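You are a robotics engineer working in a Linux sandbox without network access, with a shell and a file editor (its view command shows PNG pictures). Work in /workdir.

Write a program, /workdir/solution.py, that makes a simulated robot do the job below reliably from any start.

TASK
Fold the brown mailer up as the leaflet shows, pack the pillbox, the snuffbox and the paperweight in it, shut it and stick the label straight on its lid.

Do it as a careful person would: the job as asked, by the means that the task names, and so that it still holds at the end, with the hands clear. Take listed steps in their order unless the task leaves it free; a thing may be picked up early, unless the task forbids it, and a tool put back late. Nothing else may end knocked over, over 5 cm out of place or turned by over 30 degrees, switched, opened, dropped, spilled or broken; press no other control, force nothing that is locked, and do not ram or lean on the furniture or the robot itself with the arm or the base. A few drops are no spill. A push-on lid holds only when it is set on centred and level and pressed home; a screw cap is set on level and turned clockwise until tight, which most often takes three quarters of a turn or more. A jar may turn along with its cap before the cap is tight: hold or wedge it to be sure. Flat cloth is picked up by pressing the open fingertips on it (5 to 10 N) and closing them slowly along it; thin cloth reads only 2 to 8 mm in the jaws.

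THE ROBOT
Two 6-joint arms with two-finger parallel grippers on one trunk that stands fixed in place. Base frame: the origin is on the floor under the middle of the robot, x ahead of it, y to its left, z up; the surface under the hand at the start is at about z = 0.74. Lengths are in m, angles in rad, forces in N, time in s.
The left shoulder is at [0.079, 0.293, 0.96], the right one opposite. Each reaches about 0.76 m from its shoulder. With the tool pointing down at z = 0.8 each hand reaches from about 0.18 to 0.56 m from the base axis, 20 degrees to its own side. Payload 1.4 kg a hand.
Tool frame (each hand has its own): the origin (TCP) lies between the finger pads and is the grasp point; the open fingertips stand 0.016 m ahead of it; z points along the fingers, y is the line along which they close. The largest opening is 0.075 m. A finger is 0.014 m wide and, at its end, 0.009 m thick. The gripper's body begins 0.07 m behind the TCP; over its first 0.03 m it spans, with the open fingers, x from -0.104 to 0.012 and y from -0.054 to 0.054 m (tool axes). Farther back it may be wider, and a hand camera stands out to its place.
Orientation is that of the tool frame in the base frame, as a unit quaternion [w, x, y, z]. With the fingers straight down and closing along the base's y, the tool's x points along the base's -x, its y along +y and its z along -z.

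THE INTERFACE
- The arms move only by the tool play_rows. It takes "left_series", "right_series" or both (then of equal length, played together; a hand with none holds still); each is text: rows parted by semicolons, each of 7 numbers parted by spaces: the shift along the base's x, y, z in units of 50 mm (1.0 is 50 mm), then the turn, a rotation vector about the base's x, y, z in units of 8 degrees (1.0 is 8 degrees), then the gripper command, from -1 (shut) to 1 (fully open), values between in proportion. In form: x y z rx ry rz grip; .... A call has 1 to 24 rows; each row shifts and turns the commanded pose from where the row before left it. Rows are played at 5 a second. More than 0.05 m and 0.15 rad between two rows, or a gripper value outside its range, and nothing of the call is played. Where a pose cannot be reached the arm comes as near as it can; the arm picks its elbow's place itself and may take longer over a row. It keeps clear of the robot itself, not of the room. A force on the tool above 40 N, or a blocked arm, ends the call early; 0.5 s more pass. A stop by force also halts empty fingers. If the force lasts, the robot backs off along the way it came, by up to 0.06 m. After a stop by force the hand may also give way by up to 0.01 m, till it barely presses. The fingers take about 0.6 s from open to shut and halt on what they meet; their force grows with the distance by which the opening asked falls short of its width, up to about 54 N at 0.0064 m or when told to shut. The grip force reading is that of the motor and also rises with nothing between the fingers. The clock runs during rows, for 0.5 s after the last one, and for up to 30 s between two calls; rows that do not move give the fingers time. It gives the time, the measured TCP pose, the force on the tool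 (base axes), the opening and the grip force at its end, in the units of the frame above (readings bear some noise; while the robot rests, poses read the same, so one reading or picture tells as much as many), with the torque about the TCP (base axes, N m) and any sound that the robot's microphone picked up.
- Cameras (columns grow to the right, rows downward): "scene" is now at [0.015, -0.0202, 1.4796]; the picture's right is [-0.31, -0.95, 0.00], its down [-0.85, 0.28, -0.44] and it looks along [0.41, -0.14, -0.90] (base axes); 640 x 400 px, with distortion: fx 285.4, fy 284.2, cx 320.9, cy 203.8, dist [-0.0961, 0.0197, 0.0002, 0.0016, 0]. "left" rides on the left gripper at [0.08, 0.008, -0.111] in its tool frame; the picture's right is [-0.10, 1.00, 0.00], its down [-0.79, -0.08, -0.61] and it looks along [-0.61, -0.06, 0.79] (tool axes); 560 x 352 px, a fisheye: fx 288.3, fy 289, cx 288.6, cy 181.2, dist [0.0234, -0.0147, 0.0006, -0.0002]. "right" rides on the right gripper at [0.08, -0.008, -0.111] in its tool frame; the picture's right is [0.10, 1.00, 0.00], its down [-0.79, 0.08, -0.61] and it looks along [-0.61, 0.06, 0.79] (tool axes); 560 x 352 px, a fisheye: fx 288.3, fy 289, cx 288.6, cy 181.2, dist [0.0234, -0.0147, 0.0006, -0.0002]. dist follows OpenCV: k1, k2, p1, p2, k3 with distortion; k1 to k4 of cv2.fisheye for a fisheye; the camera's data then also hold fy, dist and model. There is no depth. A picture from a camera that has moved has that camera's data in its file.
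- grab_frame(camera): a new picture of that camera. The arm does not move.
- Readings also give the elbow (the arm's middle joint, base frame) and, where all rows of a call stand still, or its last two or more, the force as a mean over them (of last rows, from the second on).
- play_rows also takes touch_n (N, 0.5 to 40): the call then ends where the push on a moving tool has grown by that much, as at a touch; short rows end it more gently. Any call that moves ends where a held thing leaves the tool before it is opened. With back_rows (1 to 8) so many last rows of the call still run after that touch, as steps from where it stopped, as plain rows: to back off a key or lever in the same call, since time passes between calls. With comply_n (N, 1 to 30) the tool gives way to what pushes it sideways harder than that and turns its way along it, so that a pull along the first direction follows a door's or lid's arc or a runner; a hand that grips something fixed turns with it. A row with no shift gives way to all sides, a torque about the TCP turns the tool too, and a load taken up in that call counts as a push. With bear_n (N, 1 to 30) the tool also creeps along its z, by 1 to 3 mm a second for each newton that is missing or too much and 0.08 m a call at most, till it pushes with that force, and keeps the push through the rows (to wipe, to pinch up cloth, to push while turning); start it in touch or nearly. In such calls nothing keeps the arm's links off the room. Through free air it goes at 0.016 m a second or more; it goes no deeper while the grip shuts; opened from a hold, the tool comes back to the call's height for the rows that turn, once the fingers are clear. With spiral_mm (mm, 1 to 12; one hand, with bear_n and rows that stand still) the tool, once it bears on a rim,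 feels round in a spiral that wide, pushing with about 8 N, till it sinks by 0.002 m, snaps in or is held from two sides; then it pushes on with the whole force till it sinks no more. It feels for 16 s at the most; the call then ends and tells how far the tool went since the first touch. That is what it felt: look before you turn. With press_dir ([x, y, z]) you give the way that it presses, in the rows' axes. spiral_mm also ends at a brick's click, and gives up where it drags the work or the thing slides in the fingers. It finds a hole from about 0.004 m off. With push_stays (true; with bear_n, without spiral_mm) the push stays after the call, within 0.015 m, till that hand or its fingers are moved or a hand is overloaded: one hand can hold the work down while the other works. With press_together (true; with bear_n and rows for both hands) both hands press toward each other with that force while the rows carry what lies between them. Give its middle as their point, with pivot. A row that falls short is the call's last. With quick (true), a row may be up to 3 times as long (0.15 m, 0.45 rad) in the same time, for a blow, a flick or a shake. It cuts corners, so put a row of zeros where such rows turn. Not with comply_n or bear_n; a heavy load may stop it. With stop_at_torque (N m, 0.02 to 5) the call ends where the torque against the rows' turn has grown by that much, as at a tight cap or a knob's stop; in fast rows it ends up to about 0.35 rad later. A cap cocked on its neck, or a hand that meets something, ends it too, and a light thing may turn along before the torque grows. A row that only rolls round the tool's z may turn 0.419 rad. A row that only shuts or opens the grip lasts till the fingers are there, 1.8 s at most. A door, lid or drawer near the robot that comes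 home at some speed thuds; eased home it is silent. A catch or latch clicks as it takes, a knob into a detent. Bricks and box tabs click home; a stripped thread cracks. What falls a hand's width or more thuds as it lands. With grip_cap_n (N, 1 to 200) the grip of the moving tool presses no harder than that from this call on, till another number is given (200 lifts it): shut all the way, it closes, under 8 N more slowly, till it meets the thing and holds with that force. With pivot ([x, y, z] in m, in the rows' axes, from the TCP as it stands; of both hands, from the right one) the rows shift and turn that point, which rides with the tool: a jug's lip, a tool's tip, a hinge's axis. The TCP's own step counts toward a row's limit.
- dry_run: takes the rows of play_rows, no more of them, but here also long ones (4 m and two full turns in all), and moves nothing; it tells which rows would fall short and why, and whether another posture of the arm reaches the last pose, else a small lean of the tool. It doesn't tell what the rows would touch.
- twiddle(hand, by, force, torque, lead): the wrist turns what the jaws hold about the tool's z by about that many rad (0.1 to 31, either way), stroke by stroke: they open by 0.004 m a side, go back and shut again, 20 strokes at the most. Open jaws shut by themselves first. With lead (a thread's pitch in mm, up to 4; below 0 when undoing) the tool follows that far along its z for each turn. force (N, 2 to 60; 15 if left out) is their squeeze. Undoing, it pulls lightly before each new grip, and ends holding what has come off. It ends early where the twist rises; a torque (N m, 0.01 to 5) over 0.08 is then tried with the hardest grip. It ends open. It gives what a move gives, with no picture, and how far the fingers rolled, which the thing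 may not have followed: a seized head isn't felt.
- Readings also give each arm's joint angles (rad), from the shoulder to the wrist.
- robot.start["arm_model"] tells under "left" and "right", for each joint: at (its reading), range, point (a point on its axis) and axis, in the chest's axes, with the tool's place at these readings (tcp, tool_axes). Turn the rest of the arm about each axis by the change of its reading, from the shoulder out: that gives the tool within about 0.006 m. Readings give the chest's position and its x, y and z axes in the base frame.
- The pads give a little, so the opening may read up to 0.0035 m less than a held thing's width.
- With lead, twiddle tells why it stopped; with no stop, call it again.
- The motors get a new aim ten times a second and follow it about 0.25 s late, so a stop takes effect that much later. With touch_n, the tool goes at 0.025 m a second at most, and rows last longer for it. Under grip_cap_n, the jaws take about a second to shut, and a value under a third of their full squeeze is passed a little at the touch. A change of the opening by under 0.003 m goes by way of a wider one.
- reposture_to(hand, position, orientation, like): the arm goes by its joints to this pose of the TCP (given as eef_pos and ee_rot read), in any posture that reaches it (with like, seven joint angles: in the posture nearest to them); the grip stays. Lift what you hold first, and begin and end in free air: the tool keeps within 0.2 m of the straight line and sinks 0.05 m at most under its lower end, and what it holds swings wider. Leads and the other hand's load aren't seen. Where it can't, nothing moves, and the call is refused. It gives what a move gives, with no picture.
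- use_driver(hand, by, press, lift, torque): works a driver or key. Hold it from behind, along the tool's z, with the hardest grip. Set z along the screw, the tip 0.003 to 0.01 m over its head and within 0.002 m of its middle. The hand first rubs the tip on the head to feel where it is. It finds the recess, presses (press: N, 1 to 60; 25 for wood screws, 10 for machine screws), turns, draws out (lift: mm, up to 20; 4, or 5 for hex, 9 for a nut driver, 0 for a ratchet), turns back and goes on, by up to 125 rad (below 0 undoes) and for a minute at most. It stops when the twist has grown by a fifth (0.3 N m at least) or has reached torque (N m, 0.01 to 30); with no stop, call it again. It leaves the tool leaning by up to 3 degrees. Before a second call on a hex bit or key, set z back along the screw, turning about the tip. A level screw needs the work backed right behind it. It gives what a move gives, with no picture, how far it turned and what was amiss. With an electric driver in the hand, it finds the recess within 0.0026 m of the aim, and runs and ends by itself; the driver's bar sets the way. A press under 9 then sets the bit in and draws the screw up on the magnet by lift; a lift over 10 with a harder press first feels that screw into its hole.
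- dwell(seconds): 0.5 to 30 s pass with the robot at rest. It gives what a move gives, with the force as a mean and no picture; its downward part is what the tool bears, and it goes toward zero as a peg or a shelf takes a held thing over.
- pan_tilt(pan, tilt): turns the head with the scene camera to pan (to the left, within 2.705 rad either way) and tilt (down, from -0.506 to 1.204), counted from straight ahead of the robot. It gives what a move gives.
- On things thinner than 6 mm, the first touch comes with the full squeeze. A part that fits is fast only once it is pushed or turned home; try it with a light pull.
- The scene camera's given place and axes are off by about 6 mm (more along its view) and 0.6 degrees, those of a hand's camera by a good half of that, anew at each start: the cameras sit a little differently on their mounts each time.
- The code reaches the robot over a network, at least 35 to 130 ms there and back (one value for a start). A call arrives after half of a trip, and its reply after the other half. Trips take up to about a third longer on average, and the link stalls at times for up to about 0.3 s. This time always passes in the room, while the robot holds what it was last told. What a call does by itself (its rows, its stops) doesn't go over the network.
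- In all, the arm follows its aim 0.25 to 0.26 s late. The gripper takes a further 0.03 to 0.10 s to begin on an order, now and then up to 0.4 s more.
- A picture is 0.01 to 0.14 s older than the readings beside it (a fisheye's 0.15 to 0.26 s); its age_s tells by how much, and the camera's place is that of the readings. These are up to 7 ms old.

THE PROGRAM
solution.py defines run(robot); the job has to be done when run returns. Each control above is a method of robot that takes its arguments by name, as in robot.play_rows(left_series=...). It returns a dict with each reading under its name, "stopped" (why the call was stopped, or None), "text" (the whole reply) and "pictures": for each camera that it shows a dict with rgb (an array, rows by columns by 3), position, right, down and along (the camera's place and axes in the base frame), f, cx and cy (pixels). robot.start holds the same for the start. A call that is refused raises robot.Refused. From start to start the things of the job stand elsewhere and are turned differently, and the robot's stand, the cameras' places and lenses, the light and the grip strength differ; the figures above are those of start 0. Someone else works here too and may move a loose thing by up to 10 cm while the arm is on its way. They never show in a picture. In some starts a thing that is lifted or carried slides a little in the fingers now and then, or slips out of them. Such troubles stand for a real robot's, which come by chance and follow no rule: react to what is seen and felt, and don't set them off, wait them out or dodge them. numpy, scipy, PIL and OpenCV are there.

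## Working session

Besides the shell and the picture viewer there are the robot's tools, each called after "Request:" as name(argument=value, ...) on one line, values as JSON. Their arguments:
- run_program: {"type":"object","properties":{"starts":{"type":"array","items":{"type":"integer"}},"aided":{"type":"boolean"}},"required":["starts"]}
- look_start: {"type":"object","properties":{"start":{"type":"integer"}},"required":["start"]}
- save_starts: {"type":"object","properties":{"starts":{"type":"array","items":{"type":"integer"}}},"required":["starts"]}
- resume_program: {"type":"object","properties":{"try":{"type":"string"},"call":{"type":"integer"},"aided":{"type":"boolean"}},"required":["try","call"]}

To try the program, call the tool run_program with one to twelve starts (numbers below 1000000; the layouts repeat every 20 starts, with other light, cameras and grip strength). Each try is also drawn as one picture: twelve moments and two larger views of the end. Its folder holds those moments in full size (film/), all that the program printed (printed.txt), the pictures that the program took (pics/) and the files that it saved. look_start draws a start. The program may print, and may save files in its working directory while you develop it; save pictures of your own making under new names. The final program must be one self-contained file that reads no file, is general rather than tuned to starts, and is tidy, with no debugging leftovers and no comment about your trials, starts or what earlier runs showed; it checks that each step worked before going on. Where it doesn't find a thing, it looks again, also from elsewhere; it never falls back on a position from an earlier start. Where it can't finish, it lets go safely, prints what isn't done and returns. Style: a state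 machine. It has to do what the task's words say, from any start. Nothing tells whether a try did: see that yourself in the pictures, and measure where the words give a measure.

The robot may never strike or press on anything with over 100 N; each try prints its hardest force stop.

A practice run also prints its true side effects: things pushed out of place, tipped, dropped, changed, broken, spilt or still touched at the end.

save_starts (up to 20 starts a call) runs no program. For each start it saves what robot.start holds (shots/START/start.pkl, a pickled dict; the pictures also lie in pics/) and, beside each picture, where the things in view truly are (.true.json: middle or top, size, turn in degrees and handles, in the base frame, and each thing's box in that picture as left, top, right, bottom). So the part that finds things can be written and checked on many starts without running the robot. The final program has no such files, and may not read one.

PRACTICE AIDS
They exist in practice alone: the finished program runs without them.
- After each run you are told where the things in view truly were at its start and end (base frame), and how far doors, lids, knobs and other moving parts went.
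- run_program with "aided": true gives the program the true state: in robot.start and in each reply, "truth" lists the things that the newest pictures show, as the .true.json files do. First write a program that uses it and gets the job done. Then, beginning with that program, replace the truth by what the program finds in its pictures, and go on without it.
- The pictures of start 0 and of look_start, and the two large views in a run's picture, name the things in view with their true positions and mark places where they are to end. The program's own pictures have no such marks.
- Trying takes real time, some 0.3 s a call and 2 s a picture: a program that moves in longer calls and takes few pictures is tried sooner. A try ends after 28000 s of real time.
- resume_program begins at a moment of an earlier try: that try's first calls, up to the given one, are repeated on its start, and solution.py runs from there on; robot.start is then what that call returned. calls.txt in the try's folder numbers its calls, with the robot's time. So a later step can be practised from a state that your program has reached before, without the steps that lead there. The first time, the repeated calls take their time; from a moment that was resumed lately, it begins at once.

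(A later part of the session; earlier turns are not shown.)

Request:
run_program(starts=[91,93,94,95,96,97,98,99,107,108,109,112], aided=true)

```text
start 91: the program ran to its end; ended at 85 s after 59 calls; force stops 0; side effects: none; picture: runs/092_start91/film.png
truly, at the start (base frame, m): brown mailer middle [0.383, -0.094, 0.741], turned -122.0 degrees; pillbox middle [0.321, 0.127, 0.751], turned -168.0 degrees; brown mailer inside top [0.386, -0.096, 0.743], turned -122.0 degrees; snuffbox middle [0.396, 0.172, 0.751], turned 95.0 degrees; paperweight middle [0.553, 0.097, 0.751], turned 103.0 degrees; label middle [0.454, -0.501, 0.815], turned -68.0 degrees; brown mailer right outer wall middle [0.316, -0.201, 0.741], turned to -0.0 degrees (shut 90.0, open 0.0); brown mailer right back ear middle [0.386, -0.234, 0.741], turned to 0.0 degrees (shut 90.0, open 0.0); brown mailer right wall top middle [0.299, -0.227, 0.741], turned to -0.0 degrees (shut 90.0, open 0.0); brown mailer right front ear middle [0.255, -0.152, 0.741], turned to -0.0 degrees (shut 90.0, open 0.0); brown mailer right inner wall middle [0.283, -0.252, 0.741], turned to 0.0 degrees (shut 90.0, open 0.0); brown mailer back wall middle [0.45, -0.136, 0.741], turned to -0.0 degrees (shut 90.0, open 0.0); brown mailer front wall middle [0.316, -0.052, 0.741], turned to 0.0 degrees (shut 90.0, open 0.0); brown mailer right lid wing middle [0.459, -0.268, 0.741], turned to 0.0 degrees (shut 90.0, open 0.0); brown mailer lid middle [0.515, -0.177, 0.741], turned to -0.0 degrees (shut 90.0, open 0.0); brown mailer left outer wall middle [0.45, 0.013, 0.741], turned to -0.0 degrees (shut 90.0, open 0.0)
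truly, at the end (base frame, m): brown mailer middle [0.383, -0.094, 0.741], turned -122.0 degrees; pillbox middle [0.321, 0.127, 0.751], turned -168.0 degrees; brown mailer inside top [0.386, -0.096, 0.743], turned -122.0 degrees; snuffbox middle [0.396, 0.172, 0.751], turned 95.0 degrees; paperweight middle [0.553, 0.097, 0.751], turned 103.0 degrees; label middle [0.454, -0.501, 0.815], turned -68.0 degrees; brown mailer right inner wall middle [0.283, -0.252, 0.741], turned to 0.0 degrees (shut 90.0, open 0.0); brown mailer right wall top middle [0.299, -0.227, 0.741], turned to -0.0 degrees (shut 90.0, open 0.0); brown mailer right outer wall middle [0.316, -0.201, 0.741], turned to -0.0 degrees (shut 90.0, open 0.0); brown mailer right back ear middle [0.386, -0.234, 0.741], turned to 0.0 degrees (shut 90.0, open 0.0); label feeder middle [0.496, -0.483, 0.777], turned -68.0 degrees; brown mailer right front ear middle [0.255, -0.152, 0.741], turned to -0.0 degrees (shut 90.0, open 0.0); brown mailer right lid wing middle [0.459, -0.268, 0.741], turned to 0.0 degrees (shut 90.0, open 0.0); brown mailer back wall middle [0.45, -0.136, 0.741], turned to -0.0 degrees (shut 90.0, open 0.0); brown mailer front wall middle [0.316, -0.052, 0.741], turned to 0.0 degrees (shut 90.0, open 0.0); brown mailer lid middle [0.515, -0.177, 0.741], turned to -0.0 degrees (shut 90.0, open 0.0)
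truly, parts that move: brown mailer right outer wall turns from 90 (shut) to 0 (open) degrees: -0 at the start, -0 to -0 on the way, -0 at the end; brown mailer right back ear turns from 90 (shut) to 0 (open) degrees: 0 at the start, 0 to 0 on the way, 0 at the end; brown mailer right wall top turns from 90 (shut) to 0 (open) degrees: -0 at the start, -0 to -0 on the way, -0 at the end; brown mailer right front ear turns from 90 (shut) to 0 (open) degrees: -0 at the start, -0 to -0 on the way, -0 at the end; brown mailer right inner wall turns from 90 (shut) to 0 (open) degrees: 0 at the start, 0 to 0 on the way, 0 at the end; brown mailer back wall turns from 90 (shut) to 0 (open) degrees: -0 at the start, -0 to -0 on the way, -0 at the end; brown mailer front wall turns from 90 (shut) to 0 (open) degrees: 0 at the start, 0 to 0 on the way, 0 at the end; brown mailer right lid wing turns from 90 (shut) to 0 (open) degrees: 0 at the start, 0 to 0 on the way, 0 at the end
FAILURE find_label could not find the label
end t=85 cpu=17  | (382.9 -94.0 -32.2)

start 93: the program ran to its end; ended at 875 s after 426 calls; force stops 0; side effects: none; picture: runs/092_start93/film.png
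truly, at the start (base frame, m): brown mailer middle [0.31, 0.014, 0.741], turned -106.0 degrees; pillbox middle [0.23, 0.329, 0.751], turned -107.0 degrees; brown mailer inside top [0.314, 0.013, 0.743], turned -106.0 degrees; snuffbox middle [0.422, 0.371, 0.751], turned -162.0 degrees; paperweight middle [0.48, 0.26, 0.751], turned -49.0 degrees; label middle [0.393, -0.31, 0.815], turned -72.0 degrees; brown mailer right outer wall middle [0.276, -0.108, 0.741], turned to -0.0 degrees (shut 90.0, open 0.0); brown mailer left inner wall middle [0.361, 0.194, 0.741], turned to -0.0 degrees (shut 90.0, open 0.0); brown mailer right front ear middle [0.204, -0.078, 0.741], turned to -0.0 degrees (shut 90.0, open 0.0); brown mailer right wall top middle [0.268, -0.137, 0.741], turned to -0.0 degrees (shut 90.0, open 0.0); brown mailer left wall top middle [0.353, 0.165, 0.741], turned to -0.0 degrees (shut 90.0, open 0.0); brown mailer right back ear middle [0.353, -0.12, 0.741], turned to 0.0 degrees (shut 90.0, open 0.0); brown mailer left front ear middle [0.268, 0.148, 0.741], turned to -0.0 degrees (shut 90.0, open 0.0); brown mailer right inner wall middle [0.26, -0.166, 0.741], turned to 0.0 degrees (shut 90.0, open 0.0); brown mailer front wall middle [0.235, 0.035, 0.741], turned to 0.0 degrees (shut 90.0, open 0.0); brown mailer left outer wall middle [0.345, 0.135, 0.741], turned to -0.0 degrees (shut 90.0, open 0.0)
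truly, at the end (base frame, m): brown mailer middle [0.428, 0.089, 0.741], turned -87.0 degrees; pillbox middle [0.437, 0.048, 0.754], turned -89.0 degrees; brown mailer inside top [0.432, 0.089, 0.743], turned -87.0 degrees; snuffbox middle [0.467, 0.419, 0.751], turned -105.0 degrees; paperweight middle [0.54, 0.418, 0.751], turned -48.0 degrees; label middle [0.393, -0.31, 0.815], turned -72.0 degrees; label feeder middle [0.436, -0.296, 0.777], turned -72.0 degrees; brown mailer left lid wing middle [0.474, 0.198, 0.847], turned to 0.4 degrees (shut 90.0, open 0.0); brown mailer left wall top middle [0.424, 0.184, 0.797], turned to 83.4 degrees (shut 90.0, open 0.0); brown mailer left outer wall middle [0.424, 0.187, 0.769], turned to 89.5 degrees (shut 90.0, open 0.0); brown mailer left inner wall middle [0.424, 0.18, 0.771], turned to 95.8 degrees (shut 90.0, open 0.0); brown mailer tuck flap middle [0.477, 0.091, 0.92], turned to -1.2 degrees (shut 90.0, open 0.0); brown mailer front wall middle [0.375, 0.086, 0.769], turned to 86.1 degrees (shut 90.0, open 0.0); brown mailer lid middle [0.479, 0.091, 0.846], turned to 4.2 degrees (shut 90.0, open 0.0); brown mailer back wall middle [0.481, 0.091, 0.769], turned to 88.2 degrees (shut 90.0, open 0.0)
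truly, parts that move: brown mailer right outer wall turns from 90 (shut) to 0 (open) degrees: -0 at the start, -0 to 90.6 on the way, 89.5 at the end; brown mailer left inner wall turns from 90 (shut) to 0 (open) degrees: -0 at the start, -0 to 111.6 on the way, 95.8 at the end; brown mailer right front ear turns from 90 (shut) to 0 (open) degrees: -0 at the start, -20.6 to 148.3 on the way, 89.4 at the end; brown mailer right wall top turns from 90 (shut) to 0 (open) degrees: -0 at the start, -0.4 to 99.2 on the way, 85 at the end; brown mailer left wall top turns from 90 (shut) to 0 (open) degrees: -0 at the start, -0.7 to 99.2 on the way, 83.4 at the end; brown mailer right back ear turns from 90 (shut) to 0 (open) degrees: 0 at the start, -46 to 149.5 on the way, 89.4 at the end; brown mailer left front ear turns from 90 (shut) to 0 (open) degrees: -0 at the start, -20.6 to 152.9 on the way, 89.4 at the end; brown mailer right inner wall turns from 90 (shut) to 0 (open) degrees: 0 at the start, -0.1 to 107.4 on the way, 94.2 at the end
FAILURE pack_things could not pack the paperweight
end t=874 cpu=164 F=86 B=88 lid=4 tuck=-1 Rw=2 | (428.3 88.7 2.6)

start 94: the program ran to its end; ended at 1008 s after 512 calls; force stops 3, the hardest at 40 N; side effects: none; picture: runs/092_start94/film.png
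truly, at the start (base frame, m): brown mailer middle [0.208, 0.09, 0.741], turned -90.0 degrees; pillbox middle [0.218, 0.499, 0.751], turned -69.0 degrees; brown mailer inside top [0.212, 0.09, 0.743], turned -90.0 degrees; snuffbox middle [0.355, 0.329, 0.751], turned 148.0 degrees; paperweight middle [0.376, 0.444, 0.751], turned 172.0 degrees; label middle [0.334, -0.255, 0.815], turned -115.0 degrees; brown mailer right back ear middle [0.285, -0.027, 0.741], turned to 0.0 degrees (shut 90.0, open 0.0); brown mailer back wall middle [0.287, 0.09, 0.741], turned to -0.0 degrees (shut 90.0, open 0.0); brown mailer right outer wall middle [0.208, -0.036, 0.741], turned to -0.0 degrees (shut 90.0, open 0.0); brown mailer right lid wing middle [0.365, -0.017, 0.741], turned to 0.0 degrees (shut 90.0, open 0.0); brown mailer right wall top middle [0.208, -0.067, 0.741], turned to -0.0 degrees (shut 90.0, open 0.0); brown mailer lid middle [0.364, 0.09, 0.741], turned to -0.0 degrees (shut 90.0, open 0.0); brown mailer right inner wall middle [0.208, -0.097, 0.741], turned to 0.0 degrees (shut 90.0, open 0.0); brown mailer left inner wall middle [0.208, 0.277, 0.741], turned to 0.0 degrees (shut 90.0, open 0.0); brown mailer left wall top middle [0.208, 0.247, 0.741], turned to -0.0 degrees (shut 90.0, open 0.0); brown mailer tuck flap middle [0.438, 0.09, 0.741], turned to -0.0 degrees (shut 90.0, open 0.0)
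truly, at the end (base frame, m): label middle [0.445, -0.036, 0.796], turned -59.0 degrees; label feeder middle [0.376, -0.275, 0.777], turned -115.0 degrees; brown mailer left wall top middle [0.379, 0.063, 0.797], turned to 87.1 degrees (shut 90.0, open 0.0); brown mailer left outer wall middle [0.377, 0.066, 0.769], turned to 89.5 degrees (shut 90.0, open 0.0); brown mailer left inner wall middle [0.381, 0.06, 0.77], turned to 92.2 degrees (shut 90.0, open 0.0); brown mailer left lid wing middle [0.384, 0.057, 0.774], turned to 88.9 degrees (shut 90.0, open 0.0); brown mailer right wall top middle [0.475, -0.101, 0.797], turned to 83.1 degrees (shut 90.0, open 0.0); brown mailer right outer wall middle [0.477, -0.104, 0.769], turned to 89.5 degrees (shut 90.0, open 0.0); brown mailer right inner wall middle [0.473, -0.098, 0.771], turned to 96.1 degrees (shut 90.0, open 0.0); brown mailer right lid wing middle [0.472, -0.094, 0.774], turned to 88.9 degrees (shut 90.0, open 0.0); brown mailer front wall middle [0.382, -0.045, 0.769], turned to 88.6 degrees (shut 90.0, open 0.0)
truly, parts that move: brown mailer right back ear turns from 90 (shut) to 0 (open) degrees: 0 at the start, -42.4 to 141.4 on the way, 89.4 at the end; brown mailer back wall turns from 90 (shut) to 0 (open) degrees: -0 at the start, -0.1 to 150.4 on the way, 91.4 at the end; brown mailer right outer wall turns from 90 (shut) to 0 (open) degrees: -0 at the start, -0 to 90.7 on the way, 89.5 at the end; brown mailer right lid wing turns from 90 (shut) to 0 (open) degrees: 0 at the start, -0.5 to 143.6 on the way, 88.9 at the end; brown mailer right wall top turns from 90 (shut) to 0 (open) degrees: -0 at the start, -0.5 to 97.3 on the way, 83.1 at the end; brown mailer lid turns from 90 (shut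) to 0 (open) degrees: -0 at the start, -1.8 to 91.3 on the way, 91.2 at the end; brown mailer right inner wall turns from 90 (shut) to 0 (open) degrees: 0 at the start, -0.1 to 109.6 on the way, 96.1 at the end; brown mailer left inner wall turns from 90 (shut) to 0 (open) degrees: 0 at the start, -0.2 to 109.6 on the way, 92.2 at the end
end t=1008 cpu=105 F=89 B=91 lid=91 tuck=88 Lw=89 Rw=89 | (427.0 -18.9 30.3)

start 95: the program ran to its end; ended at 1003 s after 508 calls; force stops 0; side effects: none; picture: runs/092_start95/film.png
truly, at the start (base frame, m): brown mailer middle [0.38, -0.159, 0.741], turned -89.0 degrees; pillbox middle [0.337, 0.266, 0.751], turned -116.0 degrees; brown mailer inside top [0.384, -0.159, 0.743], turned -89.0 degrees; snuffbox middle [0.332, 0.126, 0.751], turned -69.0 degrees; paperweight middle [0.482, 0.071, 0.751], turned 167.0 degrees; label middle [0.494, -0.409, 0.815], turned -79.0 degrees; brown mailer right front ear middle [0.305, -0.278, 0.741], turned to -0.0 degrees (shut 90.0, open 0.0); brown mailer front wall middle [0.302, -0.161, 0.741], turned to 0.0 degrees (shut 90.0, open 0.0); brown mailer right outer wall middle [0.383, -0.285, 0.741], turned to -0.0 degrees (shut 90.0, open 0.0); brown mailer right wall top middle [0.384, -0.316, 0.741], turned to -0.0 degrees (shut 90.0, open 0.0); brown mailer right inner wall middle [0.384, -0.346, 0.741], turned to 0.0 degrees (shut 90.0, open 0.0); brown mailer right back ear middle [0.461, -0.275, 0.741], turned to 0.0 degrees (shut 90.0, open 0.0); brown mailer back wall middle [0.46, -0.157, 0.741], turned to -0.0 degrees (shut 90.0, open 0.0); brown mailer left front ear middle [0.3, -0.043, 0.741], turned to -0.0 degrees (shut 90.0, open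 0.0); brown mailer left outer wall middle [0.378, -0.033, 0.741], turned to -0.0 degrees (shut 90.0, open 0.0); brown mailer right lid wing middle [0.54, -0.263, 0.741], turned to 0.0 degrees (shut 90.0, open 0.0)
truly, at the end (base frame, m): label middle [0.428, -0.025, 0.796], turned -59.0 degrees; label feeder middle [0.539, -0.401, 0.777], turned -79.0 degrees; brown mailer left wall top middle [0.363, 0.077, 0.797], turned to 80.8 degrees (shut 90.0, open 0.0); brown mailer left outer wall middle [0.361, 0.08, 0.769], turned to 89.6 degrees (shut 90.0, open 0.0); brown mailer left inner wall middle [0.364, 0.074, 0.771], turned to 98.3 degrees (shut 90.0, open 0.0); brown mailer left lid wing middle [0.367, 0.071, 0.774], turned to 88.9 degrees (shut 90.0, open 0.0); brown mailer right wall top middle [0.46, -0.087, 0.797], turned to 81.6 degrees (shut 90.0, open 0.0); brown mailer right outer wall middle [0.461, -0.09, 0.769], turned to 89.5 degrees (shut 90.0, open 0.0); brown mailer right inner wall middle [0.458, -0.083, 0.771], turned to 97.5 degrees (shut 90.0, open 0.0)
truly, parts that move: brown mailer right front ear turns from 90 (shut) to 0 (open) degrees: -0 at the start, -26.8 to 149.9 on the way, 89.4 at the end; brown mailer front wall turns from 90 (shut) to 0 (open) degrees: 0 at the start, 0 to 147.8 on the way, 89 at the end; brown mailer right outer wall turns from 90 (shut) to 0 (open) degrees: -0 at the start, -0 to 90.7 on the way, 89.5 at the end; brown mailer right wall top turns from 90 (shut) to 0 (open) degrees: -0 at the start, -0.5 to 99.4 on the way, 81.6 at the end; brown mailer right inner wall turns from 90 (shut) to 0 (open) degrees: 0 at the start, 0 to 110.9 on the way, 97.5 at the end; brown mailer right back ear turns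 from 90 (shut) to 0 (open) degrees: 0 at the start, -49.5 to 154 on the way, 89.4 at the end; brown mailer back wall turns from 90 (shut) to 0 (open) degrees: -0 at the start, -0 to 152.3 on the way, 91.4 at the end; brown mailer left front ear turns from 90 (shut) to 0 (open) degrees: -0 at the start, -26.8 to 160 on the way, 89.4 at the end
end t=1002 cpu=98 F=89 B=91 lid=91 tuck=88 Lw=89 Rw=89 | (411.2 -4.8 30.6)

start 96: the program ran to its end; ended at 1020 s after 508 calls; force stops 2, the hardest at 40 N; side effects: none; picture: runs/092_start96/film.png
truly, at the start (base frame, m): brown mailer middle [0.369, -0.034, 0.741], turned -101.0 degrees; pillbox middle [0.295, 0.306, 0.751], turned -124.0 degrees; brown mailer inside top [0.373, -0.035, 0.743], turned -101.0 degrees; snuffbox middle [0.502, 0.289, 0.751], turned -43.0 degrees; paperweight middle [0.364, 0.264, 0.751], turned -109.0 degrees; label middle [0.346, -0.382, 0.815], turned -68.0 degrees; label feeder middle [0.388, -0.365, 0.777], turned -68.0 degrees; brown mailer left inner wall middle [0.406, 0.149, 0.741], turned to -0.0 degrees (shut 90.0, open 0.0); brown mailer left wall top middle [0.4, 0.12, 0.741], turned to -0.0 degrees (shut 90.0, open 0.0); brown mailer left front ear middle [0.316, 0.096, 0.741], turned to -0.0 degrees (shut 90.0, open 0.0); brown mailer left outer wall middle [0.394, 0.09, 0.741], turned to -0.0 degrees (shut 90.0, open 0.0); brown mailer left back ear middle [0.469, 0.066, 0.741], turned to 0.0 degrees (shut 90.0, open 0.0); brown mailer right inner wall middle [0.333, -0.217, 0.741], turned to 0.0 degrees (shut 90.0, open 0.0); brown mailer front wall middle [0.292, -0.018, 0.741], turned to 0.0 degrees (shut 90.0, open 0.0); brown mailer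 right wall top middle [0.339, -0.188, 0.741], turned to -0.0 degrees (shut 90.0, open 0.0); brown mailer left lid wing middle [0.544, 0.04, 0.741], turned to 0.0 degrees (shut 90.0, open 0.0)
truly, at the end (base frame, m): label middle [0.429, -0.022, 0.796], turned -60.0 degrees; label feeder middle [0.388, -0.365, 0.777], turned -68.0 degrees; brown mailer left wall top middle [0.364, 0.079, 0.797], turned to 83.2 degrees (shut 90.0, open 0.0); brown mailer left outer wall middle [0.362, 0.082, 0.769], turned to 89.5 degrees (shut 90.0, open 0.0); brown mailer left inner wall middle [0.366, 0.076, 0.771], turned to 96.0 degrees (shut 90.0, open 0.0); brown mailer left lid wing middle [0.368, 0.073, 0.774], turned to 88.9 degrees (shut 90.0, open 0.0); brown mailer right wall top middle [0.46, -0.085, 0.797], turned to 83.5 degrees (shut 90.0, open 0.0); brown mailer right outer wall middle [0.462, -0.088, 0.769], turned to 89.5 degrees (shut 90.0, open 0.0); brown mailer right inner wall middle [0.458, -0.082, 0.771], turned to 95.7 degrees (shut 90.0, open 0.0); brown mailer right lid wing middle [0.457, -0.078, 0.774], turned to 88.9 degrees (shut 90.0, open 0.0)
truly, parts that move: brown mailer left inner wall turns from 90 (shut) to 0 (open) degrees: -0 at the start, -0 to 110.8 on the way, 96 at the end; brown mailer left wall top turns from 90 (shut) to 0 (open) degrees: -0 at the start, -0.6 to 98.4 on the way, 83.2 at the end; brown mailer left front ear turns from 90 (shut) to 0 (open) degrees: -0 at the start, -21.6 to 151.9 on the way, 89.4 at the end; brown mailer left outer wall turns from 90 (shut) to 0 (open) degrees: -0 at the start, -0.1 to 90.5 on the way, 89.5 at the end; brown mailer left back ear turns from 90 (shut) to 0 (open) degrees: 0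 at the start, -46.7 to 150.7 on the way, 89.5 at the end; brown mailer right inner wall turns from 90 (shut) to 0 (open) degrees: 0 at the start, 0 to 104.6 on the way, 95.7 at the end; brown mailer front wall turns from 90 (shut) to 0 (open) degrees: 0 at the start, 0 to 146 on the way, 87 at the end; brown mailer right wall top turns from 90 (shut) to 0 (open) degrees: -0 at the start, -0.5 to 97.3 on the way, 83.5 at the end
end t=1019 cpu=101 F=87 B=91 lid=91 tuck=88 Lw=89 Rw=89 | (412.0 -3.0 30.3)

start 97: the program ran to its end; ended at 1172 s after 559 calls; force stops 0; side effects: none; picture: runs/092_start97/film.png
truly, at the start (base frame, m): brown mailer middle [0.27, -0.012, 0.741], turned -73.0 degrees; pillbox middle [0.213, 0.335, 0.751], turned -85.0 degrees; brown mailer inside top [0.274, -0.011, 0.743], turned -73.0 degrees; snuffbox middle [0.329, 0.216, 0.751], turned 19.0 degrees; paperweight middle [0.252, 0.232, 0.751], turned -21.0 degrees; label middle [0.463, -0.358, 0.815], turned -71.0 degrees; brown mailer right outer wall middle [0.306, -0.133, 0.741], turned to -0.0 degrees (shut 90.0, open 0.0); brown mailer right back ear middle [0.378, -0.102, 0.741], turned to 0.0 degrees (shut 90.0, open 0.0); brown mailer right wall top middle [0.315, -0.162, 0.741], turned to -0.0 degrees (shut 90.0, open 0.0); brown mailer left lid wing middle [0.389, 0.135, 0.741], turned to 0.0 degrees (shut 90.0, open 0.0); brown mailer right inner wall middle [0.324, -0.191, 0.741], turned to 0.0 degrees (shut 90.0, open 0.0); brown mailer left back ear middle [0.31, 0.123, 0.741], turned to 0.0 degrees (shut 90.0, open 0.0); brown mailer right front ear middle [0.229, -0.147, 0.741], turned to -0.0 degrees (shut 90.0, open 0.0); brown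 mailer back wall middle [0.346, 0.011, 0.741], turned to -0.0 degrees (shut 90.0, open 0.0); brown mailer left inner wall middle [0.216, 0.167, 0.741], turned to -0.0 degrees (shut 90.0, open 0.0); brown mailer right lid wing middle [0.451, -0.069, 0.741], turned to 0.0 degrees (shut 90.0, open 0.0)
truly, at the end (base frame, m): brown mailer middle [0.414, -0.002, 0.741], turned -61.0 degrees; label middle [0.432, -0.024, 0.805], turned -63.0 degrees; brown mailer left wall top middle [0.368, 0.081, 0.797], turned to 85.4 degrees (shut 90.0, open 0.0); brown mailer left lid wing middle [0.369, 0.073, 0.785], turned to 88.6 degrees (shut 90.0, open 0.0); brown mailer left outer wall middle [0.366, 0.084, 0.769], turned to 89.5 degrees (shut 90.0, open 0.0); brown mailer right wall top middle [0.46, -0.086, 0.797], turned to 85.3 degrees (shut 90.0, open 0.0); brown mailer right lid wing middle [0.453, -0.08, 0.785], turned to 88.6 degrees (shut 90.0, open 0.0); brown mailer tuck flap middle [0.371, -0.026, 0.788], turned to 98.1 degrees (shut 90.0, open 0.0); brown mailer right outer wall middle [0.461, -0.089, 0.769], turned to 89.5 degrees (shut 90.0, open 0.0); brown mailer lid middle [0.414, -0.002, 0.804], turned to 79.7 degrees (shut 90.0, open 0.0); brown mailer front wall middle [0.368, -0.028, 0.769], turned to 88.8 degrees (shut 90.0, open 0.0); label feeder middle [0.506, -0.343, 0.777], turned -71.0 degrees; leaflet middle [0.697, -0.037, 0.873], turned -88.0 degrees
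truly, parts that move: brown mailer right outer wall turns from 90 (shut) to 0 (open) degrees: -0 at the start, -0 to 90.5 on the way, 89.5 at the end; brown mailer right back ear turns from 90 (shut) to 0 (open) degrees: 0 at the start, -49.4 to 152.3 on the way, 89.5 at the end; brown mailer right wall top turns from 90 (shut) to 0 (open) degrees: -0 at the start, -0.4 to 99.3 on the way, 85.3 at the end; brown mailer left lid wing turns from 90 (shut) to 0 (open) degrees: 0 at the start, 0 to 144.8 on the way, 88.6 at the end; brown mailer right inner wall turns from 90 (shut) to 0 (open) degrees: 0 at the start, 0 to 109.8 on the way, 93.9 at the end; brown mailer left back ear turns from 90 (shut) to 0 (open) degrees: 0 at the start, -49.9 to 151.2 on the way, 89.4 at the end; brown mailer right front ear turns from 90 (shut) to 0 (open) degrees: -0 at the start, -23.1 to 147.9 on the way, 89.4 at the end; brown mailer back wall turns from 90 (shut) to 0 (open) degrees: -0 at the start, -0 to 152.1 on the way, 91.4 at the end
FAILURE check_parcel could not keep the lid shut
end t=1171 cpu=130 F=89 B=91 lid=80 tuck=98 Lw=89 Rw=89 | (413.8 -2.4 28.8)

start 98: the program ran to its end; ended at 1007 s after 489 calls; force stops 0; side effects: none; picture: runs/092_start98/film.png
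truly, at the start (base frame, m): brown mailer middle [0.366, 0.024, 0.741], turned -88.0 degrees; pillbox middle [0.281, 0.282, 0.751], turned 143.0 degrees; brown mailer inside top [0.37, 0.024, 0.743], turned -88.0 degrees; snuffbox middle [0.4, 0.284, 0.751], turned 130.0 degrees; paperweight middle [0.48, 0.285, 0.751], turned 120.0 degrees; label middle [0.505, -0.415, 0.815], turned -120.0 degrees; brown mailer right front ear middle [0.293, -0.097, 0.741], turned to -0.0 degrees (shut 90.0, open 0.0); brown mailer right outer wall middle [0.371, -0.102, 0.741], turned to -0.0 degrees (shut 90.0, open 0.0); brown mailer right wall top middle [0.373, -0.133, 0.741], turned to -0.0 degrees (shut 90.0, open 0.0); brown mailer right inner wall middle [0.374, -0.163, 0.741], turned to 0.0 degrees (shut 90.0, open 0.0); brown mailer front wall middle [0.287, 0.02, 0.741], turned to 0.0 degrees (shut 90.0, open 0.0); brown mailer right back ear middle [0.448, -0.09, 0.741], turned to 0.0 degrees (shut 90.0, open 0.0); brown mailer left front ear middle [0.284, 0.138, 0.741], turned to -0.0 degrees (shut 90.0, open 0.0); brown mailer left wall top middle [0.36, 0.18, 0.741], turned to -0.0 degrees (shut 90.0, open 0.0); brown mailer left outer wall middle [0.361, 0.15, 0.741], turned to -0.0 degrees (shut 90.0, open 0.0); brown mailer left inner wall middle [0.358, 0.21, 0.741], turned to -0.0 degrees (shut 90.0, open 0.0)
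truly, at the end (base frame, m): label middle [0.424, -0.024, 0.796], turned -58.0 degrees; label feeder middle [0.545, -0.438, 0.777], turned -120.0 degrees; brown mailer left wall top middle [0.358, 0.076, 0.797], turned to 81.1 degrees (shut 90.0, open 0.0); brown mailer left outer wall middle [0.356, 0.079, 0.769], turned to 89.6 degrees (shut 90.0, open 0.0); brown mailer left inner wall middle [0.36, 0.073, 0.771], turned to 98.1 degrees (shut 90.0, open 0.0); brown mailer left lid wing middle [0.362, 0.069, 0.774], turned to 88.9 degrees (shut 90.0, open 0.0); brown mailer left front ear middle [0.33, 0.059, 0.77], turned to 89.4 degrees (shut 90.0, open 0.0); brown mailer right front ear middle [0.428, -0.104, 0.77], turned to 89.4 degrees (shut 90.0, open 0.0); brown mailer right wall top middle [0.456, -0.087, 0.797], turned to 85.3 degrees (shut 90.0, open 0.0); brown mailer right outer wall middle [0.457, -0.09, 0.769], turned to 89.5 degrees (shut 90.0, open 0.0); brown mailer right inner wall middle [0.454, -0.084, 0.77], turned to 93.9 degrees (shut 90.0, open 0.0)
truly, parts that move: brown mailer right front ear turns from 90 (shut) to 0 (open) degrees: -0 at the start, -26.5 to 148.9 on the way, 89.4 at the end; brown mailer right outer wall turns from 90 (shut) to 0 (open) degrees: -0 at the start, -0 to 90.6 on the way, 89.5 at the end; brown mailer right wall top turns from 90 (shut) to 0 (open) degrees: -0 at the start, -0.5 to 97.9 on the way, 85.3 at the end; brown mailer right inner wall turns from 90 (shut) to 0 (open) degrees: 0 at the start, -0.4 to 109.9 on the way, 93.9 at the end; brown mailer front wall turns from 90 (shut) to 0 (open) degrees: 0 at the start, 0 to 147.7 on the way, 83 at the end; brown mailer right back ear turns from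 90 (shut) to 0 (open) degrees: 0 at the start, -50.3 to 150.8 on the way, 89.4 at the end; brown mailer left front ear turns from 90 (shut) to 0 (open) degrees: -0 at the start, -26.5 to 150.5 on the way, 89.4 at the end; brown mailer left wall top turns from 90 (shut) to 0 (open) degrees: -0 at the start, -0.8 to 98.7 on the way, 81.1 at the end
end t=1006 cpu=102 F=83 B=91 lid=91 tuck=88 Lw=89 Rw=89 | (406.8 -5.5 30.9)

start 99: the program ran to its end; ended at 1112 s after 534 calls; force stops 2, the hardest at 40 N; side effects: none; picture: runs/092_start99/film.png
truly, at the start (base frame, m): brown mailer middle [0.318, -0.082, 0.741], turned -81.0 degrees; pillbox middle [0.286, 0.268, 0.751], turned -89.0 degrees; brown mailer inside top [0.322, -0.081, 0.743], turned -81.0 degrees; snuffbox middle [0.509, 0.176, 0.751], turned -7.0 degrees; paperweight middle [0.353, 0.28, 0.751], turned 43.0 degrees; label middle [0.326, -0.406, 0.815], turned -80.0 degrees; brown mailer left inner wall middle [0.289, 0.103, 0.741], turned to -0.0 degrees (shut 90.0, open 0.0); brown mailer left wall top middle [0.294, 0.073, 0.741], turned to -0.0 degrees (shut 90.0, open 0.0); brown mailer left back ear middle [0.377, 0.046, 0.741], turned to 0.0 degrees (shut 90.0, open 0.0); brown mailer left outer wall middle [0.299, 0.043, 0.741], turned to -0.0 degrees (shut 90.0, open 0.0); brown mailer right outer wall middle [0.337, -0.206, 0.741], turned to -0.0 degrees (shut 90.0, open 0.0); brown mailer right front ear middle [0.259, -0.21, 0.741], turned to -0.0 degrees (shut 90.0, open 0.0); brown mailer front wall middle [0.24, -0.094, 0.741], turned to 0.0 degrees (shut 90.0, open 0.0); brown mailer right wall top middle [0.342, -0.237, 0.741], turned to -0.0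 degrees (shut 90.0, open 0.0); brown mailer left lid wing middle [0.457, 0.048, 0.741], turned to 0.0 degrees (shut 90.0, open 0.0); brown mailer right back ear middle [0.413, -0.186, 0.741], turned to 0.0 degrees (shut 90.0, open 0.0)
truly, at the end (base frame, m): label middle [0.427, -0.016, 0.796], turned -61.0 degrees; label feeder middle [0.371, -0.398, 0.777], turned -80.0 degrees; brown mailer left wall top middle [0.363, 0.089, 0.797], turned to 86.8 degrees (shut 90.0, open 0.0); brown mailer left outer wall middle [0.361, 0.092, 0.769], turned to 89.5 degrees (shut 90.0, open 0.0); brown mailer left inner wall middle [0.365, 0.086, 0.77], turned to 92.5 degrees (shut 90.0, open 0.0); brown mailer left lid wing middle [0.367, 0.082, 0.774], turned to 88.9 degrees (shut 90.0, open 0.0); brown mailer right wall top middle [0.457, -0.077, 0.797], turned to 82.5 degrees (shut 90.0, open 0.0); brown mailer right outer wall middle [0.458, -0.08, 0.769], turned to 89.5 degrees (shut 90.0, open 0.0); brown mailer right inner wall middle [0.455, -0.073, 0.771], turned to 96.7 degrees (shut 90.0, open 0.0)
truly, parts that move: brown mailer left inner wall turns from 90 (shut) to 0 (open) degrees: -0 at the start, -0 to 104.3 on the way, 92.5 at the end; brown mailer left wall top turns from 90 (shut) to 0 (open) degrees: -0 at the start, -0.7 to 99.3 on the way, 86.8 at the end; brown mailer left back ear turns from 90 (shut) to 0 (open) degrees: 0 at the start, -57.9 to 157 on the way, 89.4 at the end; brown mailer left outer wall turns from 90 (shut) to 0 (open) degrees: -0 at the start, -0.1 to 90.6 on the way, 89.5 at the end; brown mailer right outer wall turns from 90 (shut) to 0 (open) degrees: -0 at the start, -0 to 90.6 on the way, 89.5 at the end; brown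 mailer right front ear turns from 90 (shut) to 0 (open) degrees: -0 at the start, -27.8 to 156.5 on the way, 89.4 at the end; brown mailer front wall turns from 90 (shut) to 0 (open) degrees: 0 at the start, 0 to 148.4 on the way, 88.5 at the end; brown mailer right wall top turns from 90 (shut) to 0 (open) degrees: -0 at the start, -0.5 to 99.3 on the way, 82.5 at the end
end t=1112 cpu=110 F=88 B=91 lid=91 tuck=88 Lw=89 Rw=89 | (409.8 6.2 29.5)

start 107: the program ran to its end; ended at 1022 s after 518 calls; force stops 2, the hardest at 40 N; side effects: none; picture: runs/092_start107/film.png
truly, at the start (base frame, m): brown mailer middle [0.3, -0.03, 0.741], turned -94.0 degrees; pillbox middle [0.383, 0.213, 0.751], turned -12.0 degrees; brown mailer inside top [0.304, -0.03, 0.743], turned -94.0 degrees; snuffbox middle [0.431, 0.354, 0.751], turned -105.0 degrees; paperweight middle [0.268, 0.238, 0.751], turned 43.0 degrees; label middle [0.389, -0.351, 0.815], turned -97.0 degrees; brown mailer left inner wall middle [0.313, 0.157, 0.741], turned to -0.0 degrees (shut 90.0, open 0.0); brown mailer left wall top middle [0.311, 0.127, 0.741], turned to -0.0 degrees (shut 90.0, open 0.0); brown mailer left outer wall middle [0.309, 0.096, 0.741], turned to -0.0 degrees (shut 90.0, open 0.0); brown mailer left back ear middle [0.386, 0.082, 0.741], turned to 0.0 degrees (shut 90.0, open 0.0); brown mailer left front ear middle [0.231, 0.093, 0.741], turned to -0.0 degrees (shut 90.0, open 0.0); brown mailer front wall middle [0.221, -0.024, 0.741], turned to 0.0 degrees (shut 90.0, open 0.0); brown mailer right outer wall middle [0.29, -0.155, 0.741], turned to -0.0 degrees (shut 90.0, open 0.0); brown mailer back wall middle [0.379, -0.035,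 0.741], turned to -0.0 degrees (shut 90.0, open 0.0); brown mailer right front ear middle [0.214, -0.141, 0.741], turned to -0.0 degrees (shut 90.0, open 0.0); brown mailer left lid wing middle [0.464, 0.065, 0.741], turned to 0.0 degrees (shut 90.0, open 0.0)
truly, at the end (base frame, m): label middle [0.428, -0.023, 0.796], turned -61.0 degrees; label feeder middle [0.434, -0.356, 0.777], turned -97.0 degrees; brown mailer left wall top middle [0.364, 0.079, 0.797], turned to 82.0 degrees (shut 90.0, open 0.0); brown mailer left outer wall middle [0.362, 0.081, 0.769], turned to 89.5 degrees (shut 90.0, open 0.0); brown mailer left inner wall middle [0.366, 0.075, 0.771], turned to 97.2 degrees (shut 90.0, open 0.0); brown mailer left lid wing middle [0.368, 0.072, 0.774], turned to 88.9 degrees (shut 90.0, open 0.0); brown mailer left front ear middle [0.336, 0.063, 0.77], turned to 89.4 degrees (shut 90.0, open 0.0); brown mailer right front ear middle [0.428, -0.103, 0.77], turned to 89.6 degrees (shut 90.0, open 0.0); brown mailer right wall top middle [0.457, -0.088, 0.797], turned to 82.9 degrees (shut 90.0, open 0.0); brown mailer right outer wall middle [0.459, -0.091, 0.769], turned to 89.5 degrees (shut 90.0, open 0.0); brown mailer right inner wall middle [0.455, -0.084, 0.771], turned to 96.3 degrees (shut 90.0, open 0.0)
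truly, parts that move: brown mailer left inner wall turns from 90 (shut) to 0 (open) degrees: -0 at the start, -0 to 111.4 on the way, 97.2 at the end; brown mailer left wall top turns from 90 (shut) to 0 (open) degrees: -0 at the start, -0.8 to 99 on the way, 82 at the end; brown mailer left outer wall turns from 90 (shut) to 0 (open) degrees: -0 at the start, -0.1 to 90.6 on the way, 89.5 at the end; brown mailer left back ear turns from 90 (shut) to 0 (open) degrees: 0 at the start, -52.4 to 156.6 on the way, 89.5 at the end; brown mailer left front ear turns from 90 (shut) to 0 (open) degrees: -0 at the start, -27.7 to 151.5 on the way, 89.4 at the end; brown mailer front wall turns from 90 (shut) to 0 (open) degrees: 0 at the start, 0 to 148.1 on the way, 82.8 at the end; brown mailer right outer wall turns from 90 (shut) to 0 (open) degrees: -0 at the start, -0 to 90.6 on the way, 89.5 at the end; brown mailer back wall turns from 90 (shut) to 0 (open) degrees: -0 at the start, -0 to 144.4 on the way, 91.4 at the end
end t=1021 cpu=105 F=83 B=91 lid=91 tuck=88 Lw=89 Rw=89 | (410.5 -4.7 29.3)

start 108: the program ran to its end; ended at 1031 s after 524 calls; force stops 0; side effects: none; picture: runs/092_start108/film.png
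truly, at the start (base frame, m): brown mailer middle [0.278, -0.121, 0.741], turned -88.0 degrees; pillbox middle [0.503, 0.223, 0.751], turned 82.0 degrees; brown mailer inside top [0.282, -0.121, 0.743], turned -88.0 degrees; snuffbox middle [0.347, 0.216, 0.751], turned 85.0 degrees; paperweight middle [0.428, 0.123, 0.751], turned 178.0 degrees; label middle [0.48, -0.33, 0.815], turned -111.0 degrees; brown mailer right outer wall middle [0.282, -0.247, 0.741], turned to -0.0 degrees (shut 90.0, open 0.0); brown mailer back wall middle [0.357, -0.119, 0.741], turned to -0.0 degrees (shut 90.0, open 0.0); brown mailer front wall middle [0.199, -0.123, 0.741], turned to -0.0 degrees (shut 90.0, open 0.0); brown mailer right back ear middle [0.359, -0.236, 0.741], turned to 0.0 degrees (shut 90.0, open 0.0); brown mailer right front ear middle [0.204, -0.24, 0.741], turned to -0.0 degrees (shut 90.0, open 0.0); brown mailer right wall top middle [0.282, -0.278, 0.741], turned to 0.0 degrees (shut 90.0, open 0.0); brown mailer right inner wall middle [0.283, -0.308, 0.741], turned to 0.0 degrees (shut 90.0, open 0.0); brown mailer lid middle [0.435, -0.117, 0.741], turned to -0.0 degrees (shut 90.0, open 0.0); brown mailer right lid wing middle [0.438, -0.223, 0.741], turned to 0.0 degrees (shut 90.0, open 0.0); brown mailer left outer wall middle [0.275, 0.005, 0.741], turned to -0.0 degrees (shut 90.0, open 0.0)
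truly, at the end (base frame, m): label middle [0.441, -0.041, 0.796], turned -62.0 degrees; label feeder middle [0.523, -0.346, 0.777], turned -111.0 degrees; brown mailer left wall top middle [0.38, 0.062, 0.796], turned to 93.7 degrees (shut 90.0, open 0.0); brown mailer left outer wall middle [0.378, 0.065, 0.769], turned to 89.5 degrees (shut 90.0, open 0.0); brown mailer right front ear middle [0.443, -0.122, 0.768], turned to 83.7 degrees (shut 90.0, open 0.0); brown mailer left inner wall middle [0.382, 0.059, 0.769], turned to 85.5 degrees (shut 90.0, open 0.0); brown mailer left lid wing middle [0.384, 0.056, 0.774], turned to 88.8 degrees (shut 90.0, open 0.0); brown mailer right inner wall middle [0.482, -0.132, 0.789], turned to 62.7 degrees (shut 90.0, open 0.0); brown mailer right wall top middle [0.493, -0.152, 0.771], turned to 56.6 degrees (shut 90.0, open 0.0); brown mailer right outer wall middle [0.481, -0.131, 0.755], turned to 28.3 degrees (shut 90.0, open 0.0); brown mailer right lid wing middle [0.466, -0.1, 0.774], turned to 84.8 degrees (shut 90.0, open 0.0); brown mailer front wall middle [0.378, -0.046, 0.769], turned to 88.4 degrees (shut 90.0, open 0.0)
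truly, parts that move: brown mailer right outer wall turns from 90 (shut) to 0 (open) degrees: -0 at the start, -0 to 90.7 on the way, 28.3 at the end; brown mailer back wall turns from 90 (shut) to 0 (open) degrees: -0 at the start, -0 to 151.3 on the way, 91.4 at the end; brown mailer front wall turns from 90 (shut) to 0 (open) degrees: -0 at the start, -0 to 146.4 on the way, 88.4 at the end; brown mailer right back ear turns from 90 (shut) to 0 (open) degrees: 0 at the start, -45.3 to 147.9 on the way, 86.2 at the end; brown mailer right front ear turns from 90 (shut) to 0 (open) degrees: -0 at the start, -22.7 to 144.1 on the way, 83.7 at the end; brown mailer right wall top turns from 90 (shut) to 0 (open) degrees: 0 at the start, -0.5 to 98.7 on the way, 56.6 at the end; brown mailer right inner wall turns from 90 (shut) to 0 (open) degrees: 0 at the start, 0 to 108.8 on the way, 62.7 at the end; brown mailer lid turns from 90 (shut) to 0 (open) degrees: -0 at the start, -1.8 to 91.3 on the way, 91.1 at the end
end t=1031 cpu=106 F=88 B=91 lid=91 tuck=88 Lw=89 Rw=85 | (424.2 -22.0 27.7)

start 109: the program ran to its end; ended at 1107 s after 552 calls; force stops 0; side effects: none; picture: runs/092_start109/film.png
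truly, at the start (base frame, m): brown mailer middle [0.344, 0.06, 0.741], turned -75.0 degrees; pillbox middle [0.632, 0.274, 0.751], turned 78.0 degrees; brown mailer inside top [0.348, 0.061, 0.743], turned -75.0 degrees; snuffbox middle [0.359, 0.376, 0.751], turned 16.0 degrees; paperweight middle [0.433, 0.281, 0.751], turned -127.0 degrees; label middle [0.403, -0.24, 0.815], turned -123.0 degrees; brown mailer left inner wall middle [0.296, 0.241, 0.741], turned to -0.0 degrees (shut 90.0, open 0.0); brown mailer left wall top middle [0.304, 0.212, 0.741], turned to -0.0 degrees (shut 90.0, open 0.0); brown mailer left outer wall middle [0.312, 0.182, 0.741], turned to -0.0 degrees (shut 90.0, open 0.0); brown mailer right front ear middle [0.299, -0.073, 0.741], turned to -0.0 degrees (shut 90.0, open 0.0); brown mailer front wall middle [0.268, 0.04, 0.741], turned to 0.0 degrees (shut 90.0, open 0.0); brown mailer left front ear middle [0.239, 0.154, 0.741], turned to -0.0 degrees (shut 90.0, open 0.0); brown mailer left back ear middle [0.389, 0.193, 0.741], turned to 0.0 degrees (shut 90.0, open 0.0); brown mailer right outer wall middle [0.376, -0.062, 0.741], turned to -0.0 degrees (shut 90.0, open 0.0); brown mailer right wall top middle [0.384, -0.092, 0.741], turned to -0.0 degrees (shut 90.0, open 0.0); brown mailer right inner wall middle [0.392, -0.121, 0.741], turned to 0.0 degrees (shut 90.0, open 0.0)
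truly, at the end (base frame, m): brown mailer middle [0.414, 0.06, 0.741], turned -65.0 degrees; pillbox middle [0.452, 0.011, 0.754], turned 118.0 degrees; snuffbox middle [0.405, 0.057, 0.754], turned 115.0 degrees; label middle [0.403, -0.24, 0.815], turned -123.0 degrees; brown mailer left lid wing middle [0.375, 0.138, 0.809], turned to 87.9 degrees (shut 90.0, open 0.0); brown mailer left wall top middle [0.374, 0.146, 0.797], turned to 81.1 degrees (shut 90.0, open 0.0); brown mailer tuck flap middle [0.364, 0.036, 0.849], turned to 43.0 degrees (shut 90.0, open 0.0); brown mailer right lid wing middle [0.449, -0.021, 0.809], turned to 87.9 degrees (shut 90.0, open 0.0); brown mailer right wall top middle [0.455, -0.026, 0.797], turned to 84.1 degrees (shut 90.0, open 0.0); brown mailer left outer wall middle [0.372, 0.149, 0.769], turned to 89.6 degrees (shut 90.0, open 0.0); brown mailer lid middle [0.422, 0.064, 0.825], turned to 54.2 degrees (shut 90.0, open 0.0); brown mailer right outer wall middle [0.456, -0.029, 0.769], turned to 89.5 degrees (shut 90.0, open 0.0); brown mailer front wall middle [0.368, 0.038, 0.769], turned to 91.4 degrees (shut 90.0, open 0.0); label feeder middle [0.442, -0.264, 0.777], turned -123.0 degrees; brown mailer back wall middle [0.46, 0.082, 0.769], turned to 91.4 degrees (shut 90.0, open 0.0); leaflet middle [0.714, -0.025, 0.873], turned -92.0 degrees
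truly, parts that move: brown mailer left inner wall turns from 90 (shut) to 0 (open) degrees: -0 at the start, -0 to 110.9 on the way, 98.1 at the end; brown mailer left wall top turns from 90 (shut) to 0 (open) degrees: -0 at the start, -0.9 to 99.6 on the way, 81.1 at the end; brown mailer left outer wall turns from 90 (shut) to 0 (open) degrees: -0 at the start, -0.1 to 90.5 on the way, 89.6 at the end; brown mailer right front ear turns from 90 (shut) to 0 (open) degrees: -0 at the start, -25.3 to 151.5 on the way, 89.4 at the end; brown mailer front wall turns from 90 (shut) to 0 (open) degrees: 0 at the start, 0 to 147.3 on the way, 91.4 at the end; brown mailer left front ear turns from 90 (shut) to 0 (open) degrees: -0 at the start, -25.3 to 146.9 on the way, 89.4 at the end; brown mailer left back ear turns from 90 (shut) to 0 (open) degrees: 0 at the start, -44.9 to 140.2 on the way, 89.4 at the end; brown mailer right outer wall turns from 90 (shut) to 0 (open) degrees: -0 at the start, -0.1 to 90.5 on the way, 89.5 at the end
FAILURE shut_lid could not shut the lid
end t=1106 cpu=114 F=91 B=91 lid=54 tuck=43 Lw=88 Rw=88 | (414.1 60.0 25.3)

start 112: the program ran to its end; ended at 1000 s after 510 calls; force stops 4, the hardest at 40 N; side effects: none; picture: runs/092_start112/film.png
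truly, at the start (base frame, m): brown mailer middle [0.285, 0.063, 0.741], turned -117.0 degrees; pillbox middle [0.279, 0.43, 0.751], turned 85.0 degrees; brown mailer inside top [0.289, 0.061, 0.743], turned -117.0 degrees; snuffbox middle [0.295, 0.307, 0.751], turned -13.0 degrees; paperweight middle [0.383, 0.391, 0.751], turned -144.0 degrees; label middle [0.251, -0.25, 0.815], turned -125.0 degrees; brown mailer right outer wall middle [0.228, -0.049, 0.741], turned to -0.0 degrees (shut 90.0, open 0.0); brown mailer right back ear middle [0.301, -0.076, 0.741], turned to 0.0 degrees (shut 90.0, open 0.0); brown mailer back wall middle [0.356, 0.027, 0.741], turned to -0.0 degrees (shut 90.0, open 0.0); brown mailer right wall top middle [0.214, -0.076, 0.741], turned to -0.0 degrees (shut 90.0, open 0.0); brown mailer right front ear middle [0.163, -0.006, 0.741], turned to -0.0 degrees (shut 90.0, open 0.0); brown mailer front wall middle [0.215, 0.099, 0.741], turned to 0.0 degrees (shut 90.0, open 0.0); brown mailer right inner wall middle [0.2, -0.103, 0.741], turned to 0.0 degrees (shut 90.0, open 0.0); brown mailer right lid wing middle [0.376, -0.103, 0.741], turned to 0.0 degrees (shut 90.0, open 0.0); brown mailer lid middle [0.425, -0.008, 0.741], turned to -0.0 degrees (shut 90.0, open 0.0); brown mailer left inner wall middle [0.37, 0.23, 0.741], turned to -0.0 degrees (shut 90.0, open 0.0)
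truly, at the end (base frame, m): label middle [0.427, -0.026, 0.796], turned -57.0 degrees; label feeder middle [0.288, -0.276, 0.777], turned -125.0 degrees; brown mailer left wall top middle [0.364, 0.076, 0.797], turned to 80.9 degrees (shut 90.0, open 0.0); brown mailer left outer wall middle [0.362, 0.079, 0.769], turned to 89.6 degrees (shut 90.0, open 0.0); brown mailer left inner wall middle [0.366, 0.072, 0.771], turned to 98.2 degrees (shut 90.0, open 0.0); brown mailer left lid wing middle [0.368, 0.069, 0.774], turned to 88.9 degrees (shut 90.0, open 0.0); brown mailer right wall top middle [0.459, -0.089, 0.797], turned to 81.6 degrees (shut 90.0, open 0.0); brown mailer right outer wall middle [0.46, -0.092, 0.769], turned to 89.5 degrees (shut 90.0, open 0.0); brown mailer right inner wall middle [0.457, -0.086, 0.771], turned to 97.6 degrees (shut 90.0, open 0.0)
truly, parts that move: brown mailer right outer wall turns from 90 (shut) to 0 (open) degrees: -0 at the start, -0 to 90.5 on the way, 89.5 at the end; brown mailer right back ear turns from 90 (shut) to 0 (open) degrees: 0 at the start, -41.2 to 144.3 on the way, 89.4 at the end; brown mailer back wall turns from 90 (shut) to 0 (open) degrees: -0 at the start, -0 to 150.2 on the way, 91.4 at the end; brown mailer right wall top turns from 90 (shut) to 0 (open) degrees: -0 at the start, -0.5 to 98.2 on the way, 81.6 at the end; brown mailer right front ear turns from 90 (shut) to 0 (open) degrees: -0 at the start, -22.9 to 145.2 on the way, 89.4 at the end; brown mailer front wall turns from 90 (shut) to 0 (open) degrees: 0 at the start, 0 to 146.5 on the way, 88.9 at the end; brown mailer right inner wall turns from 90 (shut) to 0 (open) degrees: 0 at the start, -0.3 to 110.4 on the way, 97.6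 at the end; brown mailer right lid wing turns from 90 (shut) to 0 (open) degrees: 0 at the start, -0.5 to 143.2 on the way, 88.9 at the end
end t=1000 cpu=99 F=89 B=91 lid=91 tuck=88 Lw=89 Rw=89 | (411.3 -6.6 29.9)
```

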